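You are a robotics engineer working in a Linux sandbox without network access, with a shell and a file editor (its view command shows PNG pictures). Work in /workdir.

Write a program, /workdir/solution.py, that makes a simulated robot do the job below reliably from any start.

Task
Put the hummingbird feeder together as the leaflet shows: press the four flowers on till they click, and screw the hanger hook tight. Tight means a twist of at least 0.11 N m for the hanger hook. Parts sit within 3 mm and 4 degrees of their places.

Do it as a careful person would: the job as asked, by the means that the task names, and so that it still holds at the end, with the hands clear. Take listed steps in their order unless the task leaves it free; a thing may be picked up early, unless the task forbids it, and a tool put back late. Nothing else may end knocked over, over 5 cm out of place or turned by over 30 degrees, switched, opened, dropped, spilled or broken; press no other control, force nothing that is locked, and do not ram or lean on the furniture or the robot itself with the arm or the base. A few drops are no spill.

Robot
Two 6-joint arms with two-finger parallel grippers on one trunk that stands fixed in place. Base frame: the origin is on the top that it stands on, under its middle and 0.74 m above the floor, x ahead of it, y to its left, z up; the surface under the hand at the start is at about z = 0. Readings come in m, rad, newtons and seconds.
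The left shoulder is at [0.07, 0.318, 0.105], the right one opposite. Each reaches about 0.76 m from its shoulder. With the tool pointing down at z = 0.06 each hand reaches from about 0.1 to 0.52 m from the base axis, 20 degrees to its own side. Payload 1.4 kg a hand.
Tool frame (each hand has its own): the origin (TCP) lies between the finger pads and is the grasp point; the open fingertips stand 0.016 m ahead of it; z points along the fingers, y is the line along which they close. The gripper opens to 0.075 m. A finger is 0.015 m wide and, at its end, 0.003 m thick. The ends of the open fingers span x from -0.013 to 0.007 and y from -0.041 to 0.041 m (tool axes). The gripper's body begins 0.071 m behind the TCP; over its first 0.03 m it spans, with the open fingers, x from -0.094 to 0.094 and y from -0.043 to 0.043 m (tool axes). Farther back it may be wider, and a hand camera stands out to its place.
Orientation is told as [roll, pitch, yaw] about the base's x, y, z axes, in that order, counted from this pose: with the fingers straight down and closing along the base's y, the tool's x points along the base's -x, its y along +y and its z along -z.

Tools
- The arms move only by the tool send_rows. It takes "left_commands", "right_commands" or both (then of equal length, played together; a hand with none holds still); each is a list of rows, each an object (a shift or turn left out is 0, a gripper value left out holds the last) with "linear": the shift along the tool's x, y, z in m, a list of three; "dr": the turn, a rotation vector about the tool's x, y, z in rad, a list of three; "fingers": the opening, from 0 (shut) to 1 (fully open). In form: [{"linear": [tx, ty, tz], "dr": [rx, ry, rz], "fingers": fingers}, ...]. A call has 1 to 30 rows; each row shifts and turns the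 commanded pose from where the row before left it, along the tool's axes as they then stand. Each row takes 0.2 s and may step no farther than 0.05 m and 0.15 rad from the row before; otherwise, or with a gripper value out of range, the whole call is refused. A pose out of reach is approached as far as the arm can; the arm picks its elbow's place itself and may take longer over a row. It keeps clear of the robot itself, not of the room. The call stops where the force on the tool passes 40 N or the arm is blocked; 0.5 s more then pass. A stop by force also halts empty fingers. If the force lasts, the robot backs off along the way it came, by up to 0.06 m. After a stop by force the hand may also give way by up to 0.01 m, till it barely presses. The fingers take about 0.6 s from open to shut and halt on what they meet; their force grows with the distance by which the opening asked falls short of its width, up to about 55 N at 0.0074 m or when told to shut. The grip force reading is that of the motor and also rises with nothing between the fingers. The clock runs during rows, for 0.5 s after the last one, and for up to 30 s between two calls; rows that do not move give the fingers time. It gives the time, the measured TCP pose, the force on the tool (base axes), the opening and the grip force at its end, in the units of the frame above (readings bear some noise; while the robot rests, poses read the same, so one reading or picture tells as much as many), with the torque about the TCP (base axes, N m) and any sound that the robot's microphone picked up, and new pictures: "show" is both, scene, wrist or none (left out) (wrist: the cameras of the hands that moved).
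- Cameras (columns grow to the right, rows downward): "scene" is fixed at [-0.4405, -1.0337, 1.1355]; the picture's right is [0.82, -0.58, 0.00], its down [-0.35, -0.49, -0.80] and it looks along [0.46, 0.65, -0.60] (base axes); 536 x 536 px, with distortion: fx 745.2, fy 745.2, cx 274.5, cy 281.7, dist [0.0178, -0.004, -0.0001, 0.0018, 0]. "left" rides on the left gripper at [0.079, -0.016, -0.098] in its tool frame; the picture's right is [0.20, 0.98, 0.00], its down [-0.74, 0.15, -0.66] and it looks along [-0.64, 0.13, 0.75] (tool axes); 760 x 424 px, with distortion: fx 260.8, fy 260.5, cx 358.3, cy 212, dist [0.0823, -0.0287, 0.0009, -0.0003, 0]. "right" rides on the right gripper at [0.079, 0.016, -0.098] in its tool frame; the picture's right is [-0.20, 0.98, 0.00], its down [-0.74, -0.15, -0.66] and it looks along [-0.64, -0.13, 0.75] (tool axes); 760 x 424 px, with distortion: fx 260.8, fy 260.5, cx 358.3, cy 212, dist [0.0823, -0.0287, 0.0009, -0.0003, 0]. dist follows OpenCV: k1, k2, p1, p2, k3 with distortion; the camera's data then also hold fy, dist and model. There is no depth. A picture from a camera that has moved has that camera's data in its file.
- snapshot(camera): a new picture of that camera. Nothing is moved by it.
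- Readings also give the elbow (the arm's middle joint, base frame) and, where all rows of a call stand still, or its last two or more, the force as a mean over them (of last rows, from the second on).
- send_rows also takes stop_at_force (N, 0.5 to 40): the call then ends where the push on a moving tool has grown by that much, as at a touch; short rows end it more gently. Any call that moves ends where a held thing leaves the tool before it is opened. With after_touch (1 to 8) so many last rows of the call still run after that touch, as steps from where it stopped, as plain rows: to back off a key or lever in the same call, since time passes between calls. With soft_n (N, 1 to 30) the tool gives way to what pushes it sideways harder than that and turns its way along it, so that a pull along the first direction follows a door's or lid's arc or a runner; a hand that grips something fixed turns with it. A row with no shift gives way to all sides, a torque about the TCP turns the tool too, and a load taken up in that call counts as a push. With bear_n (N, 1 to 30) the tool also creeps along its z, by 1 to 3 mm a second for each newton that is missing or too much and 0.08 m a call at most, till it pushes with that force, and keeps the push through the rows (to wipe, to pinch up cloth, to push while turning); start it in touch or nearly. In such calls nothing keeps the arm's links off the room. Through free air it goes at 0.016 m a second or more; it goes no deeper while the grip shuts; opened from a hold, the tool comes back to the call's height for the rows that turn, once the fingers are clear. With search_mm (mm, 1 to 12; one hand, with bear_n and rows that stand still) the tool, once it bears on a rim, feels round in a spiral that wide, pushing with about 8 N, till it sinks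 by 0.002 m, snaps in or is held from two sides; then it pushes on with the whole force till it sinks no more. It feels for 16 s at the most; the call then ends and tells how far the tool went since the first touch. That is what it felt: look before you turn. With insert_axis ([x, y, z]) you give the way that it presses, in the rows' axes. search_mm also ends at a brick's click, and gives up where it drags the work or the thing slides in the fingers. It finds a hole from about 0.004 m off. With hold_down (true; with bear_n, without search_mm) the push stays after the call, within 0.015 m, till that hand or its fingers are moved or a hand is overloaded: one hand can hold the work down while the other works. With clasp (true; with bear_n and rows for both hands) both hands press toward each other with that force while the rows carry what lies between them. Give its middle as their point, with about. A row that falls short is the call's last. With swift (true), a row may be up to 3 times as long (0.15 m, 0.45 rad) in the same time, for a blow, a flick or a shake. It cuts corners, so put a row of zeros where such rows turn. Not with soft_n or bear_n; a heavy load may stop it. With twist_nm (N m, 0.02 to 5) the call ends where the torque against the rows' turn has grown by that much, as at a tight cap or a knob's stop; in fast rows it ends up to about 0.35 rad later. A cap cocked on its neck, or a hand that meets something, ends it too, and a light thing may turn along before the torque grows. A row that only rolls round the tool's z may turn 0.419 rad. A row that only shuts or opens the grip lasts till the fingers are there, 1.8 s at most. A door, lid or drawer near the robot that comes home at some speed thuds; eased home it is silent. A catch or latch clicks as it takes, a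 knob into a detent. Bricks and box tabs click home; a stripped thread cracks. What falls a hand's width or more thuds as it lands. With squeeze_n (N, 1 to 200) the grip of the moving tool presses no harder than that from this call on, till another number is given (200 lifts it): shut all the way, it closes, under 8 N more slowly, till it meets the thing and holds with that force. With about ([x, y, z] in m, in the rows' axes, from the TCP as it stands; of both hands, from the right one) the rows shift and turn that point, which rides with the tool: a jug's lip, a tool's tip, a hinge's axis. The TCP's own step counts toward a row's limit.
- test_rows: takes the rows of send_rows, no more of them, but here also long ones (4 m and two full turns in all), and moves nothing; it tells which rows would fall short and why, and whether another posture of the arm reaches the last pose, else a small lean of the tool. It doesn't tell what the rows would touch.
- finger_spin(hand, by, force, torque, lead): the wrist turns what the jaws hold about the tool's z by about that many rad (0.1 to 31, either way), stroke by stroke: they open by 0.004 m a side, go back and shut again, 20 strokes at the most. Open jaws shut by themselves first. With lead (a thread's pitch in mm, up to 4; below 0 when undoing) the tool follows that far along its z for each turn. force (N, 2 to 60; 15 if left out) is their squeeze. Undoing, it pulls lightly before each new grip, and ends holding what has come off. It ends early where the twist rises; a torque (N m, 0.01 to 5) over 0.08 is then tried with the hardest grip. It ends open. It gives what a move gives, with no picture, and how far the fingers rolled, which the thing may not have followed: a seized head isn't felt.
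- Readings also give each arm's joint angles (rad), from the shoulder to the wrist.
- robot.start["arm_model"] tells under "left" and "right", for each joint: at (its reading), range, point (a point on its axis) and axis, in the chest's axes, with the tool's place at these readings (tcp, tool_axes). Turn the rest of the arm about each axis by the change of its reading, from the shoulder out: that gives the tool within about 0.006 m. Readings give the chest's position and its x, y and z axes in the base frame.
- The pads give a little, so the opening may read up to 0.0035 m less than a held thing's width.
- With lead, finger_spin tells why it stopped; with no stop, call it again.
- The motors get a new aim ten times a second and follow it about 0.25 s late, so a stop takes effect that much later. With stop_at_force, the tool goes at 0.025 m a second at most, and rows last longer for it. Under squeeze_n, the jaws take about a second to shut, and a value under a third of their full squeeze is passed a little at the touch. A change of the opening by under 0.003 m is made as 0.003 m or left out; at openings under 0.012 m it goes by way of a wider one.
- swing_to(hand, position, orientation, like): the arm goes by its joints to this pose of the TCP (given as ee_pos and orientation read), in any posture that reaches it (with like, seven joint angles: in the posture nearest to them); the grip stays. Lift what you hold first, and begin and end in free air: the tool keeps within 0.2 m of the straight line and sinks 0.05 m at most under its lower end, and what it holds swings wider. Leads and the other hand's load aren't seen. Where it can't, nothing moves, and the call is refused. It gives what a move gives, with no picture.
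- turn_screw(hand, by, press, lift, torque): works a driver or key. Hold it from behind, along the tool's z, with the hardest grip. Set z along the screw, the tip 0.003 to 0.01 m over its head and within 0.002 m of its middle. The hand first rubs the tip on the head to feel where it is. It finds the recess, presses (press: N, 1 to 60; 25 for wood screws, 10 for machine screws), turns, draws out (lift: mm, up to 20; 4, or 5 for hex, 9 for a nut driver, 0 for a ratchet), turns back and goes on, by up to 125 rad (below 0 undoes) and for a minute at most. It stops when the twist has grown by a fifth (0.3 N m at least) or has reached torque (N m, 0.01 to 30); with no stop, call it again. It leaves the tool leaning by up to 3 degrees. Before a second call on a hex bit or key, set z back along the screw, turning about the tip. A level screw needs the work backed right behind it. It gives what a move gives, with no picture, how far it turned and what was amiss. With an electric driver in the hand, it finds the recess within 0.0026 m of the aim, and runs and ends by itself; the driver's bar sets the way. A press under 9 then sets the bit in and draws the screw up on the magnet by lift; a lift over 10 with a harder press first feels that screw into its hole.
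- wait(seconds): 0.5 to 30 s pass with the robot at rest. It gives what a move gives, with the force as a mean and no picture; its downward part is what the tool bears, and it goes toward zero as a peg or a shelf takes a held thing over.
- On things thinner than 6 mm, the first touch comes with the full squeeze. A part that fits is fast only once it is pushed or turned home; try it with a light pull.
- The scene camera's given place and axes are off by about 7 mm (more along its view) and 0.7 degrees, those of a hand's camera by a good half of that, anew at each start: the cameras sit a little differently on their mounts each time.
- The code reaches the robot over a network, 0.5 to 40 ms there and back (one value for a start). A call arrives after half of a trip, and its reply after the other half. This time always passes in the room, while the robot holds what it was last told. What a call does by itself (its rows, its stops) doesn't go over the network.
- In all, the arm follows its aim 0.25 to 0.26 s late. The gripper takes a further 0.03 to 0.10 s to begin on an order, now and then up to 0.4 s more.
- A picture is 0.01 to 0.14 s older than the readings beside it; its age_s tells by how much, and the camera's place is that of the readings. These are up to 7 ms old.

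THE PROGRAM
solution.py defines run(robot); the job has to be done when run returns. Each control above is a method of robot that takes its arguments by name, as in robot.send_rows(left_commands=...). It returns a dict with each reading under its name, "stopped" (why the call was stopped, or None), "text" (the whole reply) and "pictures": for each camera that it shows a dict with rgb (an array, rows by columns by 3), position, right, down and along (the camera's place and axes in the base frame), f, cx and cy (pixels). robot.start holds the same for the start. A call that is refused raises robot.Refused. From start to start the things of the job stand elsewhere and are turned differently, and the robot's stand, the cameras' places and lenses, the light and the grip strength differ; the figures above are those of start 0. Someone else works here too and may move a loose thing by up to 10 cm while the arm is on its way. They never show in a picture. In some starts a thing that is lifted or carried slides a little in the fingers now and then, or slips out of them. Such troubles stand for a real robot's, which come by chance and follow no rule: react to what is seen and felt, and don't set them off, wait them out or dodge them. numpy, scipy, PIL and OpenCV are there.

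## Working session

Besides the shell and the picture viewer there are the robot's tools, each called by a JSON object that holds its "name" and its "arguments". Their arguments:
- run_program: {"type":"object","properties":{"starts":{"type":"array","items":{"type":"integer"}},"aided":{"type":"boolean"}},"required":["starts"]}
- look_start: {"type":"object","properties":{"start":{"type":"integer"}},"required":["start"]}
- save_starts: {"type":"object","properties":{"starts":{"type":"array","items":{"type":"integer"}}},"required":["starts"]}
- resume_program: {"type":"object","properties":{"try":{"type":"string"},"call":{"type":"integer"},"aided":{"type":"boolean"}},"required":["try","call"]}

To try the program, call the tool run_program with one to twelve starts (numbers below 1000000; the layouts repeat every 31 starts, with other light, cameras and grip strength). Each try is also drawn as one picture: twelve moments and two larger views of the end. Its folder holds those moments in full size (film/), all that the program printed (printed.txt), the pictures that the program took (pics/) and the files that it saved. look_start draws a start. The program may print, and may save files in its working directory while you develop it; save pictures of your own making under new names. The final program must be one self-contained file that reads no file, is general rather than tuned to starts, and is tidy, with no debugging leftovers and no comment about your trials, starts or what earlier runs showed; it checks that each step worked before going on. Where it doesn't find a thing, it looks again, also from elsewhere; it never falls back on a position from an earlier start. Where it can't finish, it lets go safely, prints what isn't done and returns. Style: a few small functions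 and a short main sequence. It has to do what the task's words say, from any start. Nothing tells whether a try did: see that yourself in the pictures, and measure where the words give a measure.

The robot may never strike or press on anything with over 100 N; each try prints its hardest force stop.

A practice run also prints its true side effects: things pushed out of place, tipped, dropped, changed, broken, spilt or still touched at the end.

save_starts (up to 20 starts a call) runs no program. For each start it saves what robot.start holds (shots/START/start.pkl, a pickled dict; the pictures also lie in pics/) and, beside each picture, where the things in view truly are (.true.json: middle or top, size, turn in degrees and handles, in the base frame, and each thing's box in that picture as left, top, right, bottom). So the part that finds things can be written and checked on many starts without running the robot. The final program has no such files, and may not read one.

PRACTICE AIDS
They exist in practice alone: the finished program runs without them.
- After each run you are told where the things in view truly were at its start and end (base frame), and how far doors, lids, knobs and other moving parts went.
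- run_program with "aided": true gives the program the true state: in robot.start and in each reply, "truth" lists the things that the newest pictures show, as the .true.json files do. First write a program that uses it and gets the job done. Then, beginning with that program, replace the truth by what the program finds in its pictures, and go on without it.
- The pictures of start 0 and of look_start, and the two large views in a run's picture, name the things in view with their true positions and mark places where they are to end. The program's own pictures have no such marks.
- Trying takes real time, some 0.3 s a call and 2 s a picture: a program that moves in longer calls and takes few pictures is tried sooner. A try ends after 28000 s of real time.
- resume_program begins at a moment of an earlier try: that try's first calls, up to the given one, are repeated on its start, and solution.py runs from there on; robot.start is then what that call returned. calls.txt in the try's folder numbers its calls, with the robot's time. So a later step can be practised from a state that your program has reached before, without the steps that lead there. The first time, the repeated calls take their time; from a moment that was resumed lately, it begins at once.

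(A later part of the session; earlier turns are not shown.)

View /workdir/dev/a.png

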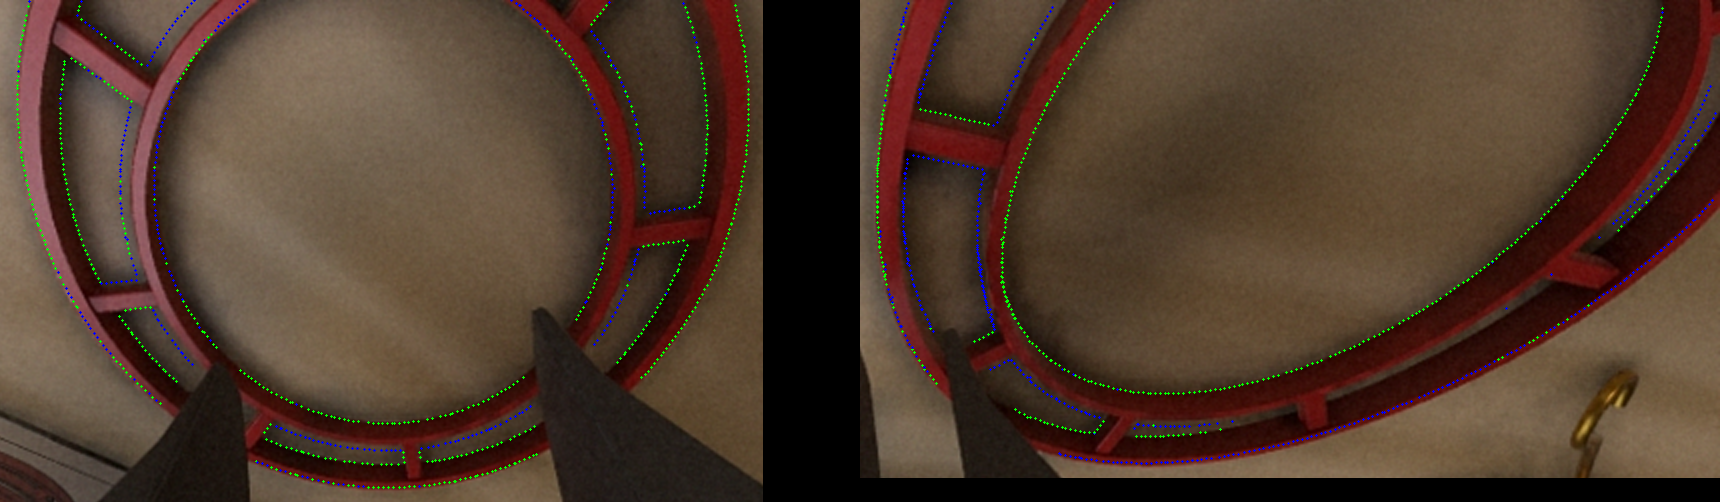

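```bash
cd /workdir; ls; ls dev runs; cat dev/kin.py dev/lib.py dev/ctl.py
```

```text
dev
pics
runs
shots
solution.py
start0
dev:
__pycache__
a.png
b.png
ctl.py
d1.py
f1.py
f2.py
f3.py
f4.py
fing.npy
fing.py
kin.py
lay.png
lay.py
lib.py
m1.png
mont.py
sil.py
vis.py

runs:
002_start1
004_start1
005_start29
006_start29
007_start29
import numpy as np, pickle
from scipy.spatial.transform import Rotation as Rot
DOWN=np.diag([-1.,1,-1])
def rv(v): return Rot.from_rotvec(v).as_matrix()
def lg(R): return Rot.from_matrix(R).as_rotvec()
def R_of(rpy): return Rot.from_euler('xyz',rpy).as_matrix()@DOWN
def rpy_of(R): return Rot.from_matrix(R@DOWN).as_euler('xyz')
J=[0,1,3,4,5,6]
class Kin:
    def __init__(s,start,hand):
        m=start['arm_model'][hand]
        s.at=np.array(m['at'])[J]; s.rng=np.array(m['range'])[J]
        s.pt=np.array(m['point'])[J]+[0,0,0.105]; s.ax=np.array(m['axis'])[J]; s.ax/=np.linalg.norm(s.ax,axis=1)[:,None]
        s.p=np.array(m['tcp'])+[0,0,.105]; s.R=Rot.from_matrix(np.array(m['tool_axes']).T).as_matrix()
    def fk(s,q,full=False):
        R=np.eye(3);t=np.zeros(3);A=[];P=[]
        for a,p,d in zip(s.ax,s.pt,np.array(q)-s.at):
            A.append(R@a);P.append(R@p+t)
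            r=rv(a*d); t=t+R@(p-r@p); R=R@r
        if full: return R@s.p+t,R@s.R,np.array(A),np.array(P)
        return R@s.p+t,R@s.R
    def ik(s,p,R,q):
        q=np.array(q,float)
        for i in range(60):
            pp,RR,A,P=s.fk(q,True)
            e=np.r_[p-pp,.2*lg(R@RR.T)]
            if np.linalg.norm(e)<1e-5: break
            Jm=np.r_[np.cross(A,pp-P).T,.2*A.T]
            d=np.linalg.solve(Jm.T@Jm+1e-5*np.eye(6),Jm.T@e)
            q=q+d*min(1,.4/np.abs(d).max())
        return q,np.linalg.norm(e)
if __name__=='__main__':
    np.set_printoptions(precision=4,suppress=True)
    for st in (0,1,9):
      d=pickle.load(open(f'shots/{st}/start.pkl','rb'))
      for h in('left','right'):
        k=Kin(d,h); q=[0,0,np.pi/2,0,np.pi/2,0]
        p,R,A,P=k.fk(q,True); print(st,h,p,'\n',np.c_[A,P],'\n',R) if st==0 else print(st,h,p)
    k=Kin(d,'left')
    for tilt in (0,10,20,45):
      print('tilt',tilt)
      for z in (0.01,.06,.1,.13,.15,.16,.17,.18,.2,.25):
        ok=[]
        for r in np.arange(0.05,.8,.01):
            q,e=k.ik(np.array([.06+r,.3,z]),R_of([0,-np.radians(tilt),0]),[0,.4,1.4,1.3,1.57,0])
            if e<1e-4 and (q>k.rng[:,0]).all() and (q<k.rng[:,1]).all(): ok.append(r)
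        print('  ',z,(round(min(ok),2),round(max(ok),2)) if ok else None)
import numpy as np, pickle, cv2
from kin import *
np.set_printoptions(precision=4,suppress=True,linewidth=200)
LOG=[]
class H:
    def __init__(s,robot,hand):
        s.robot=robot;s.h=hand;s.k=Kin(robot.start,hand);s.take(robot.start);s.cp,s.cR=s.p,s.R
        s.base=np.array([.06,.3 if hand=='left' else -.3,0])
    def take(s,r,tag=''):
        s.r=r;h=s.h
        if h+'_ee_pos' in r:
            s.p=np.array(r[h+'_ee_pos']);s.R=R_of(r[h+'_orientation']);s.q=np.array(r[h+'_joint angles'])[J]
            s.f=np.array(r[h+'_contact_force']);s.w=r[h+'_grip_width']
        LOG.append(dict(tag=tag,hand=h,r=r,cmd=(getattr(s,'cp',None),getattr(s,'cR',None))))
        return r
    def show(s,tag=''):
        print(tag,s.h,'t',s.r['t'],'p',s.p,'dp',(s.p-s.cp)*1e3,'dR',np.degrees(lg(s.R@s.cR.T)),'f',s.f,'m',s.r[s.h+'_moment'],'w',s.w,'g',s.r[s.h+'_grasp_force'],'stop',s.r['stopped'])
    def swing(s,p,R):
        s.cp,s.cR=np.array(p,float),R
        s.take(s.robot.swing_to(hand=s.h,position=list(map(float,p)),orientation=rpy_of(R).tolist()),'swing')
    def rows(s,p,R,step=.03,turn=.12,fingers=None):
        p=np.array(p,float);w=lg(s.cR.T@R)
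        n=int(max(1,np.ceil(np.linalg.norm(p-s.cp)/step),np.ceil(np.linalg.norm(w)/turn)))
        rows=[]
        for i in range(n):
            Ri=s.cR@rv(w*i/n)
            rows.append(dict(linear=(Ri.T@(p-s.cp)/n).tolist(),dr=(w/n).tolist()))
            if fingers is not None: rows[-1]['fingers']=fingers
        s.cp,s.cR=p,R
        return rows
    def send(s,rows,**kw):
        for i in range(0,len(rows),30):
            r=s.take(s.robot.send_rows(**{s.h+'_commands':rows[i:i+30]},**kw),'rows')
            if r['stopped']: break
        return r
    def go(s,p,R=None,step=.03,turn=.12,fingers=None,**kw):
        return s.send(s.rows(p,s.cR if R is None else R,step,turn,fingers),**kw)
    def grip(s,f,**kw): return s.send([dict(fingers=f)],**kw)
    def snap(s,tag='',cam=None):
        r=s.robot.snapshot(camera=cam or s.h)
        LOG.append(dict(tag='snap '+tag,hand=s.h,r=r,last=s.r,cmd=(s.cp,s.cR)))
        return r['pictures'][cam or s.h]
    def az(s,p): return np.arctan2(p[1]-s.base[1],p[0]-s.base[0])
    def ok(s,p,R,m=.02):
        q,e=s.k.ik(np.array(p),R,[s.az(p)*s.k.ax[0][2],.4,1.4,1.3,1.57,0])
        return e<1e-4 and (q>s.k.rng[:,0]+m).all() and (q<s.k.rng[:,1]-m).all()
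def pose(az,tilt,roll=0,side=0):
    "tool leaning outward by tilt deg in azimuth az, rolled about its own z"
    return rv([0,0,az])@rv([0,-np.radians(tilt),0])@rv([np.radians(side),0,0])@DOWN@rv([0,0,np.radians(roll)])
def dump(): pickle.dump(LOG,open('log.pkl','wb'))
def truth(r,name): return [t for t in (r['truth'] if isinstance(r['truth'],list) else r['truth']['things']) if t['name']==name]
def jrows(s,q1,step=.035,turn=.13):
    q0,_=s.k.ik(s.cp,s.cR,s.q)
    n=1
    while True:
        P=[s.k.fk(q0+(q1-q0)*i/n) for i in range(n+1)]; P[0]=(s.cp,s.cR)
        rows=[dict(linear=(a[1].T@(b[0]-a[0])).tolist(),dr=lg(a[1].T@b[1]).tolist()) for a,b in zip(P,P[1:])]
        if all(np.linalg.norm(r['linear'])<step and np.linalg.norm(r['dr'])<turn for r in rows): break
        n+=1
    return rows,P
def jgo(s,q1,extra=0,**kw):
    rows,P=jrows(s,q1); s.cp,s.cR=P[-1]; s.cq=q1
    return s.send(rows+[{}]*extra,**kw)
CAM={'left':(np.array([.079,-.016,-.098]),np.array([[.2,.98,0],[-.74,.15,-.66],[-.64,.13,.75]]).T),'right':(np.array([.079,.016,-.098]),np.array([[-.2,.98,0],[-.74,-.15,-.66],[-.64,-.13,.75]]).T)}
import time
from lib import *
MP={'left':np.array([.0787,-.0162,-.0974]),'right':np.array([.0787,.0162,-.0974])}
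MR={'left':rv([-0.5995,-0.488,1.3035]),'right':rv([-0.5149,-0.6325,1.6897])}
CAL29={'left':np.array([12.9,-19.8,19.7,-71.6,-32.2,-29.1, 4.76,-3.6,-6.8,-1.3,4.5,-6.2, 0,1.1,.4,5.3,21,0, -4.6,-.7,-3.1,-4.8,-2,-.1, -4.8,5.2,3.2,.6,3.6,1.6])*1e-3,
 'right':np.array([-15.4,-3.8,-17,26.1,11.2,75.6, -8.2,1.2,6.1,-8.1,4.5,-8.4, 0,.9,5.6,4.2,5.8,0, -4.5,-1.7,-.4,-1.7,-2.8,-5.1, 2.8,2.8,-2,.1,-11.1,-.6])*1e-3}
PLAY=np.array([.006,.021,.017,.024,.019,.015])
def grav(k,q):
    p,R,A,P=k.fk(q,True)
    ms=[(1.47,(P[1]+P[2])/2,2),(0.98,(P[2]+P[3])/2,3),(.47,(P[3]+P[4])/2,4),(.4,(P[4]+P[5])/2,5),(.7,P[5]+R[:,2]*.05,6)]
    t=np.zeros(6)
    for m,x,n in ms:
        for j in range(n): t[j]+=A[j]@np.cross(x-P[j],[0,0,-9.81*m])
    return t
class A2(H):
    def __init__(s,robot,hand,cal):
        super().__init__(robot,hand);s.x=cal;s.qc=s.qm();s.dir=np.zeros(6);s.t0=time.time()
    def sync(s):
        p,R=s.p,s.R;s.swing(p,R);s.qc,_=s.k.ik(p,R,s.q)
    def qm(s): return s.k.ik(s.p,s.R,s.q)[0]
    def model(s,q,d):
        x=s.x;p,R=s.k.fk(q+x[:6]+x[12:18]*grav(s.k,q)+x[18:24]*d)
        return p+x[24:27],rv(x[27:30])@R
    def true(s):
        q=s.qm();return s.model(q,np.clip((s.qc-q)/.008,-1,1))
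    def cam(s):
        p,R=s.true();return p+R@(MP[s.h]+s.x[6:9]),R@MR[s.h]@rv(s.x[9:12])
    def inv(s,p,R,q0,d):
        x=s.x;qt,e=s.k.ik(p-x[24:27],rv(-x[27:30])@R,q0+x[:6]);q=qt-x[:6]
        return q-x[12:18]*grav(s.k,q)-x[18:24]*d
    def jsend(s,Q,extra=1,fingers=None,**kw):
        rows=[]
        for q in Q:
            qq=np.clip(q,s.k.rng[:,0]+.002,s.k.rng[:,1]-.002)
            if np.abs(qq-q).max()>.03: print('LIMIT',q)
            r,P=jrows(s,qq,.049,.149);rows+=r;s.cp,s.cR=P[-1];s.qc=qq
        if fingers is not None: rows[0]['fingers']=fingers
        r=s.send(rows+[{}]*extra,**kw)
        if 'out of reach' in r['text']: print([l for l in r['text'].split('\n') if 'out of' in l])
        if r['stopped'] or 'out of reach' in r['text']: s.qc=s.qm();s.cp,s.cR=s.p,s.R
        return r
    def move(s,p,R=None,step=.03,**kw):
        p0,R0=s.true();p=np.array(p,float);R=s.goalR if R is None else R;s.goal,s.goalR=p,R
        w=lg(R0.T@R);n=int(max(1,np.ceil(np.linalg.norm(p-p0)/step),np.ceil(np.linalg.norm(w)/.12)))
        q=s.qm();Q=[];lead=np.clip(s.qc-q,-PLAY,PLAY)
        for i in range(1,n+1):
            q1=s.inv(p0+(p-p0)*i/n,R0@rv(w*i/n),q,np.clip(lead/.008,-1,1))
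            lead=np.clip(lead+(q1-q)*12,-PLAY,PLAY);q=s.inv(p0+(p-p0)*i/n,R0@rv(w*i/n),q1,np.clip(lead/.008,-1,1));Q.append(q+lead)
        return s.jsend(Q,**kw)
    def fine(s,tol=.0006,n=5):
        for i in range(n):
            p,R=s.true();e=np.linalg.norm(p-s.goal);a=np.linalg.norm(lg(R@s.goalR.T))
            if e<tol and a<.01: break
            q=s.qm();lead=s.qc-q;dq=s.inv(s.goal,s.goalR,q,np.clip(lead/.008,-1,1))-q
            c=np.where(dq*lead>0,s.qc+dq,np.where(np.abs(dq)>.002,q+dq+np.sign(dq)*PLAY*.85,s.qc))
            s.jsend([c])
        return i
    def at(s,tag=''):
        p,R=s.true();print(f'[{len([e for e in LOG if e["tag"]])} {time.time()-s.t0:.0f}s]',tag,'true',p,'err',np.round((p-s.goal)*1e3,1),np.round(np.degrees(lg(R@s.goalR.T)),1),'f',s.f,'m',s.r[s.h+'_moment'],'w',s.w,'g',s.r[s.h+'_grasp_force'],s.r['stopped'] or '',*[l for l in s.r['text'].split('\n') if not l.startswith(('left_','right_','chest','t:','left joints','right joints'))])
    def pic(s,tag=''):
        r=s.snap(tag);LOG[-1]['cam']=s.cam();LOG[-1]['tcp']=s.true();return r
    def tr(s,*names):
        for n in names:
            for t in truth(s.r,n): print('    ',n,t['centre'],'yaw',t['yaw'],'tilt',t['tilt'],t['foot_top_z'])
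    def where(s,n,i=0): return np.array(truth(s.r,n)[i]['centre'])
```

```bash
cd /workdir; cat dev/sil.py dev/vis.py dev/lay.py dev/mont.py; cat solution.py
```

```text
from vis import *
def disc(r,z,at=(0,0),n=32):
    a=np.arange(n)*2*np.pi/n
    return np.c_[at[0]+r*np.cos(a),at[1]+r*np.sin(a),np.full(n,z)]
def lathe(*prof,at=(0,0),n=32): return np.concatenate([disc(r,z,at,n) for r,z in prof])
def cyl(r,z0,z1,at=(0,0),n=32): return lathe((r,z0),(r,z1),at=at,n=n)
def band(r0,r1,z0,z1,n=72):
    c=lathe((r0,z0),(r1,z0),(r0,z1),(r1,z1),n=n).reshape(4,n,3)
    return [np.r_[c[:,i-1],c[:,i]] for i in range(n)]
def fingers(w):
    pad=[[.0064,0,.016],[-.0054,0,.016],[.0064,.0025,.016],[-.0054,.0025,.016],[.0065,.0074,-.011],[.0065,0,-.011],[-.03,0,-.011],[-.03,.0074,-.011]]
    root=pad[4:]+[[.0067,.026,-.055],[.0067,.003,-.055],[-.07,.003,-.055],[-.07,.026,-.055]]
    return [(np.array(x)+[0,w/2,0])*[1,s,1] for x in(pad,root) for s in(1,-1)]+[np.array([[x,y,z] for x in(.007,-.08) for y in(-.075,.075) for z in(-.05,-.11)])]
def paint(cam,pieces,p,R):
    mask=np.zeros(cam.rgb.shape[:2],np.uint8);P=np.concatenate(pieces);C=(P-p)@R;uv=cam.projc(C).astype(np.float32);i=0;E=[]
    for x in pieces:
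        if C[i:i+len(x),2].min()>.01:
            h=cv2.convexHull(uv[i:i+len(x)],returnPoints=False)[:,0]+i;E.append(np.c_[h,np.roll(h,-1)])
            cv2.fillConvexPoly(mask,np.round(uv[h]*16).astype(np.int32),1,8,4)
        i+=len(x)
    return mask,P,uv,np.concatenate(E) if E else np.zeros((0,2),int)
def outline(cam,pieces,p,R,hide=None,gap=2.5):
    "p,R: camera pose in the part's frame"
    mask,P,uv,E=paint(cam,pieces,p,R)
    d=uv[E[:,1]]-uv[E[:,0]];L=np.linalg.norm(d,axis=1)+1e-9;cs=np.r_[0,np.cumsum(L)];s=np.arange(gap/2,cs[-1],gap);k=np.searchsorted(cs,s)-1;t=((s-cs[k])/L[k])[:,None]
    X=P[E[k,0]]*(1-t)+P[E[k,1]]*t;n=np.c_[d[k,1],-d[k,0]]/L[k,None];u=cam.proj(X,p,R)
    ok=(samp(mask.astype(np.float32),u+1.7*n)<.5)&(samp(mask.astype(np.float32),u+3*n)<.5)
    if hide is not None: ok&=samp(hide,u)<.01
    return X[ok],u[ok],n[ok]
def maps(rgb):
    f=cv2.GaussianBlur(rgb.astype(np.float32),(0,0),.7);l=np.log(cv2.GaussianBlur(f,(0,0),.6)+12);a=l[...,0]-l[...,1];b=l[...,2]-l[...,1]
    return dict(rgb=f,red=np.clip((a+b*.8-.0)/.5,0,1),green=np.clip((-a+.15)/.3,0,1),yellow=np.clip((-b-.5)/.5,0,1))
def find_edges(M,key,u,n,w):
    s=np.arange(-w-1.5,w+1.51,.5);U=u[:,None]+s[:,None]*n[:,None];S=samp(M[key],U)
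    g=np.nan_to_num(S[:,:-4]-S[:,4:]);good=g.max(1)>.15
    if w<=2:
        C=np.stack([samp(M['rgb'][...,c],U) for c in range(3)],-1);dc=C[:,0]-C[:,-1];S=(C*dc[:,None]).sum(2);g=np.nan_to_num(S[:,:-4]-S[:,4:])
    k=(g*np.exp(-.5*(s[2:-2]/w/1.5)**2*(w>2)))[:,1:-1].argmax(1)+1;i=np.arange(len(k));a,b,c=g[i,k-1],g[i,k],g[i,k+1]
    return s[2:-2][k]+.5*np.clip(.5*(a-c)/(a-2*b+c-1e-9),-1,1),good
def fit(cam,M,key,pieces,T,sig,hide=None,ws=(10,6,4,2,2)):
    "T=(pos,rot) of the part in the world; sig: prior sd of shift and turn"
    x=np.zeros(6);pose=lambda x:(T[0]+x[:3],rv(x[3:])@T[1])
    def eye(x):
        t,R=pose(x);return R.T@(cam.p-t),R.T@cam.R
    for w in ws:
        X,u,n=outline(cam,pieces,*eye(x),hide);d,ok=find_edges(M,key,u,n,w);e=u+d[:,None]*n
        if ok.sum()<8: return pose(x),0,9,None
        def res(x):
            r=((cam.proj(X[ok],*eye(x))-e[ok])*n[ok]).sum(1)/(w/4);return np.r_[np.sign(r)*np.sqrt(np.log1p(r*r))*.5,x/sig]
        x=least_squares(res,x,x_scale=np.r_[[.001]*3,[.01]*3],max_nfev=8).x
    r=((cam.proj(X,*eye(x))-e)*n).sum(1);inl=ok&(np.abs(r)<1)
    return pose(x),inl.mean(),np.sqrt(np.mean(np.minimum(r[ok]**2,1))),(cam.proj(X,*eye(x)),inl)
def ring(ri=.0684,zo=.008,zi=.0105,ro0=.092,ri1=.0735,sw=.003,zs=.008):
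    sp=np.array([[x,y,z] for x in(.072,.094) for y in(-sw,sw) for z in(0,zs)])
    return band(ro0,.098,0,zo)+band(ri,ri1,0,zi)+[sp@rv([0,0,k*np.pi/4]).T for k in range(8)]
def load(run,mounts=None):
    from fing import MP,MR
    out=[]
    for e in pickle.load(open(run+'/log.pkl','rb')):
        if not e['tag'].startswith('snap') or e['hand'] not in e['r']['pictures']: continue
        h=e['hand'];cam=Cam(e['r']['pictures'][h]);cam.e=e;cam.tag=e['tag'][5:];cam.truth=e['r'].get('truth')
        if 'cam' in e:
            cam.p,cam.R=e['cam'];tp,tR=e['tcp']
            cam.hide=cv2.dilate(paint(cam,fingers(e['last'][h+'_grip_width']),tR.T@(cam.p-tp),tR.T@cam.R)[0],np.ones((7,7))).astype(np.float32)
        out.append(cam)
    return out
def draw(cam,items,box=None,k=3):
    im=cv2.resize(cam.rgb[...,::-1],None,fx=k,fy=k,interpolation=cv2.INTER_CUBIC)
    for uv,inl in items:
        for q,o in zip(uv,inl): cv2.circle(im,tuple(np.round(q*k+(k-1)/2).astype(int)),1,(0,255,0) if o else (255,0,0),-1)
    if box is None:
        uv=np.concatenate([i[0] for i in items]);box=[*np.maximum(uv.min(0)-8,0),*(uv.max(0)+8)]
    b=(np.array(box)*k).astype(int);return im[b[1]:b[3],b[0]:b[2]]
import numpy as np, cv2, pickle
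from scipy.optimize import least_squares
from scipy.ndimage import map_coordinates
from kin import *
np.set_printoptions(precision=4,suppress=True,linewidth=200)
class Cam:
    def __init__(s,pic):
        s.p=np.array(pic['position']);s.R=Rot.from_matrix(np.array([pic['right'],pic['down'],pic['along']]).T).as_matrix()
        s.K=np.array([[pic['f'],0,pic['cx']],[0,pic['fy'],pic['cy']],[0,0,1]]);s.d=np.array(pic['dist'],float);s.rgb=pic['rgb']
    def projc(s,C):
        z=np.maximum(C[...,2],1e-3);x=C[...,0]/z;y=C[...,1]/z;r2=np.minimum(x*x+y*y,3.);k1,k2,p1,p2,k3=s.d
        g=1+k1*r2+k2*r2*r2
        return np.stack([s.K[0,0]*(x*g+2*p1*x*y+p2*(r2+2*x*x))+s.K[0,2],s.K[1,1]*(y*g+p1*(r2+2*y*y)+2*p2*x*y)+s.K[1,2]],-1)
    def proj(s,P,p=None,R=None): return s.projc((np.asarray(P)-(s.p if p is None else p))@(s.R if R is None else R))
    def rays(s,uv):
        n=cv2.undistortPointsIter(np.asarray(uv,float).reshape(-1,1,2),s.K,s.d,None,None,(3,30,1e-7))[:,0]
        return np.c_[n,np.ones(len(n))]
def redness(rgb):
    f=cv2.GaussianBlur(rgb.astype(np.float32),(0,0),.8)+6
    return (f[...,0]-f[...,1]*1.5+f[...,2]*.5)/(f.sum(2))*3
def samp(M,uv): return map_coordinates(M,[uv[...,1],uv[...,0]],order=1,cval=np.nan)
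def circ(c,r,z,a): return np.stack([c[0]+r*np.cos(a),c[1]+r*np.sin(a),0*a+z],-1)
def ringmodel(c,eye,dims):
    ro,ri,zo,zi=dims
    a=np.linspace(0,2*np.pi,120,endpoint=False);u=np.c_[np.cos(a),np.sin(a)]
    out=[]
    for r,zt,sg in((ro,zo,1),(ri,zi,-1)):
        face=((eye[:2]-c[:2]-r*u)*u).sum(1)*sg>0
        z=np.where(face,0,zt)
        P=circ(c,r,z,a);out.append((P,P+np.c_[-u[:,1],u[:,0],0*a]*1e-3,P+np.c_[u,0*a]*1e-3*sg))
    return [np.concatenate(x) for x in zip(*out)]
def edges(cam,M,G,P,T,N,w,p,R):
    uv=cam.proj(P,p,R);t=cam.proj(T,p,R)-uv;n=np.c_[t[:,1],-t[:,0]];n/=np.linalg.norm(n,axis=1)[:,None]+1e-9
    n*=np.sign(((cam.proj(N,p,R)-uv)*n).sum(1))[:,None]
    s=np.arange(-w-2,w+2.01,.5);S=samp(M,uv[:,None]+s[:,None]*n[:,None])
    g=np.nan_to_num(S[:,:-4]-S[:,4:]);k=g[:,1:-1].argmax(1)+1;i=np.arange(len(k))
    a,b,c=g[i,k-1],g[i,k],g[i,k+1];d=s[2:-2][k]+.5*np.clip(.5*(a-c)/(a-2*b+c-1e-9),-1,1)
    e=uv+d[:,None]*n
    ok=(b>.15)&(samp(G,e+3*n)>.1)
    return e,n,ok
def fitring(cam,c,dims=(.098,.0665,.011,.011),show=None):
    M=redness(cam.rgb);f=cam.rgb.astype(np.float32)+6;G=cv2.GaussianBlur((f[...,0]-f[...,2])/f.sum(2)*3,(0,0),1)-.15
    B=cv2.GaussianBlur((M>.45).astype(np.float32),(0,0),3)
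    a=np.linspace(0,2*np.pi,60);Q=np.r_[circ(c,.095,.007,a),circ(c,.069,.007,a)]
    best=max(((np.nan_to_num(samp(B,cam.proj(Q,cam.p,cam.R@rv([x,y,0])))).sum(),x,y) for x in np.arange(-.14,.14,.01) for y in np.arange(-.14,.14,.01)))
    p,R=cam.p.copy(),cam.R@rv([best[1],best[2],0])
    for w in (12,8,5,3,2,2):
        P,T,N=ringmodel(c,p,dims);e,n,ok=edges(cam,M,G,P,T,N,w,p,R)
        def res(x):
            r=rv(x[3:]);return np.r_[((cam.proj(P[ok],c+r@(p-c)+x[:3],r@R)-e[ok])*n[ok]).sum(1),x[5]*1e3,x[3:5]*3]
        o=least_squares(res,np.zeros(6),loss='cauchy',f_scale=w/5);x=o.x;r=rv(x[3:]);p,R=c+r@(p-c)+x[:3],r@R
    r=res(x)[:-3];inl=np.abs(r)<1
    if show is not None:
        im=cam.rgb[...,::-1].copy()
        for q in cam.proj(P,p,R): cv2.circle(im,tuple(np.round(q).astype(int)),0,(255,255,0))
        for q in e[ok][inl]: cv2.circle(im,tuple(np.round(q).astype(int)),1,(0,255,0))
        show.append(im)
    return p,R,inl.sum(),np.sqrt(np.mean(r[inl]**2))
import json,glob,pickle,numpy as np
import cv2
def things(s):
    out={}
    for c in ['scene','left','right']:
        for t in json.load(open(f'shots/{s}/pics/000_{c}.true.json'))['things']:
            out[(t['name'],tuple(t['centre']))]=t
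    return list(out.values())
if __name__=='__main__':
    ims=[]
    for s in range(32):
        T=things(s)
        print('---',s)
        im=np.full((260,420,3),255,np.uint8)
        P=lambda c:(int(210-c[1]*220),int(200-c[0]*220))
        for t in T:
            n=t['name']
            if any(k in n for k in['nectar','perch','cover','moat','hook','leaflet']): print('  ',n,t['centre'],t['size'],t['yaw'],t['tilt'],t['foot_top_z'],{k:v for k,v in t.items() if k not in['name','centre','size','yaw','tilt','foot_top_z','box']})
            col={'nectar dish':(200,150,0),'perch ring':(0,0,255),'feeder cover':(255,0,255),'ant moat':(0,160,0),'feeder flower':(0,200,220),'hanger hook':(0,80,160),'hook block':(0,0,0)}.get(n,(170,170,170))
            if n=='hanger hook':
                cv2.circle(im,P(t['centre']),3,col,-1)
            elif 'leaflet' in n:
                a=np.radians(t['yaw']);u=np.array([np.cos(a),np.sin(a)])*t['size'][0]/2;c=np.array(t['centre'][:2])
                cv2.line(im,P(c-u),P(c+u),(0,0,0),2)
            else: cv2.circle(im,P(t['centre']),int(t['size'][0]*110),col,1)
        for y in(.3,-.3): cv2.circle(im,P((.06,y)),8,(0,0,0),-1); cv2.circle(im,P((.06,y)),int(.5*220),(220,220,220),1)
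        cv2.putText(im,str(s),(5,20),0,.6,(0,0,0),2);cv2.rectangle(im,(0,0),(419,259),(0,0,0))
        ims.append(im)
    from mont import montage
    cv2.imwrite('dev/lay.png',montage(ims,4))
import sys,cv2,numpy as np
def montage(ims,cols):
    h=max(i.shape[0] for i in ims); w=max(i.shape[1] for i in ims)
    rows=(len(ims)+cols-1)//cols
    M=np.zeros((rows*h,cols*w,3),np.uint8)
    for k,i in enumerate(ims):
        M[k//cols*h:k//cols*h+i.shape[0],k%cols*w:k%cols*w+i.shape[1]]=i
    return M
if __name__=='__main__':
    out=sys.argv[1]; cols=int(sys.argv[2]); sc=float(sys.argv[3])
    ims=[]
    for f in sys.argv[4:]:
        i=cv2.imread(f); i=cv2.resize(i,None,fx=sc,fy=sc,interpolation=cv2.INTER_AREA if sc<1 else cv2.INTER_CUBIC)
        cv2.putText(i,'/'.join(f.split('/')[-3:])[-40:],(3,14),0,0.45,(0,255,0),1)
        ims.append(i)
    cv2.imwrite(out,montage(ims,cols))
import sys; sys.path.insert(0,'/workdir/dev')
from ctl import *
def run(robot):
    A=A2(robot,'right',CAL29['right']);L=A2(robot,'left',CAL29['left']);A.sync();L.sync()
    try: main(robot,A,L)
    finally: dump()
def main(robot,A,L):
    dish=A.where('nectar dish');az=A.az(dish);u=np.array([np.cos(az),np.sin(az),0]);d0=dish*[1,1,0]
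    A.move(d0+[0,0,.15],pose(az,5));A.fine();A.at('over dish');A.pic('dish')
    A.move(d0+[0,0,.115]+.03*u,pose(az,20));A.at();A.pic('dish')
    A.move(d0+[0,0,.125],pose(az,15,60));A.at();A.pic('dish')
    A.move(d0+[0,0,.14],pose(az,5));
    ring=A.where('perch ring');az=A.az(ring)
    A.move([*ring[:2],.13],pose(az,10));A.move([*ring[:2],.07],pose(az,0));A.pic('ring');ring=A.where('perch ring');yaw=np.radians(truth(A.r,'perch ring')[0]['yaw'])
    # gap between spokes nearest to the wanted side
    want=az-np.pi/2-.3;b=yaw+np.pi/8+np.round((want-yaw-np.pi/8)/(np.pi/4))*np.pi/4
    g=ring*[1,1,0]+.095*np.array([np.cos(b),np.sin(b),0]);R=pose(b+np.pi/2,8)
    A.move(g+[0,0,.04],R,fingers=.28);A.fine();A.at('pre');A.pic('pre')
    A.move(g+[0,0,.018],step=.008);A.fine();A.at('grasp');A.pic('at')
    A.grip(0);A.at('shut');A.tr('perch ring')
    A.move(g+[0,0,.13],step=.015);A.at('lift');A.pic('held');A.tr('perch ring')
    off=A.where('perch ring')-A.true()[0];print('off',off)
    dish=A.where('nectar dish');turn=rv([0,0,A.az(dish)-az-.1]);off=turn@off;R=turn@R
    A.move([*(dish-off)[:2],.135],R);A.fine();A.at('over');A.pic('over');A.tr('perch ring','nectar dish')
    for z in (.08,.06,.05,.042,.034,.026,.02):
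        e=A.where('nectar dish')-A.where('perch ring') if z>.045 else np.zeros(3)
        A.move([*(A.goal+e)[:2],z],step=.01)
        if z>.045:A.fine()
        A.at(z);A.tr('perch ring','nectar dish')
        if z in(.06,.034): A.pic('down')
    A.grip(.28);A.move(A.goal+[0,0,.1],step=.015);A.tr('perch ring','nectar dish')
    A.move(d0+[0,0,.14],pose(A.az(dish),5));A.pic('ring on')
    c=A.where('feeder cover');az=A.az(c)
    A.move([*c[:2],.12],pose(az,10),fingers=.7);A.move([*c[:2],.07],pose(az,0));A.pic('cover');c=A.where('feeder cover')
    A.move([*c[:2],.05],pose(az,10));A.fine();A.pic('cover')
    A.move([*c[:2],.031],step=.008);A.fine();A.at('grasp');A.grip(0);A.at('shut');A.tr('feeder cover')
    A.move([*c[:2],.14],step=.015);A.at();A.pic('cover held');A.tr('feeder cover')
    dish=A.where('nectar dish');A.move([*dish[:2],.14],pose(A.az(dish),10));A.fine();A.pic('cover over');A.tr('feeder cover','nectar dish')
    for z in (.133,.125,.115,.105,.09,.075,.065,.058,.052):
        e=A.where('nectar dish')-A.where('feeder cover') if z>.13 else np.zeros(3)
        A.move([*(A.goal+e)[:2],z],step=.01)
        if z>.13:A.fine()
        A.at(z);A.tr('feeder cover','nectar dish')
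    A.pic('cover on');A.grip(.7);A.move(A.goal+[0,0,.08],step=.015);A.tr('feeder cover','nectar dish','perch ring');A.pic('done')
```

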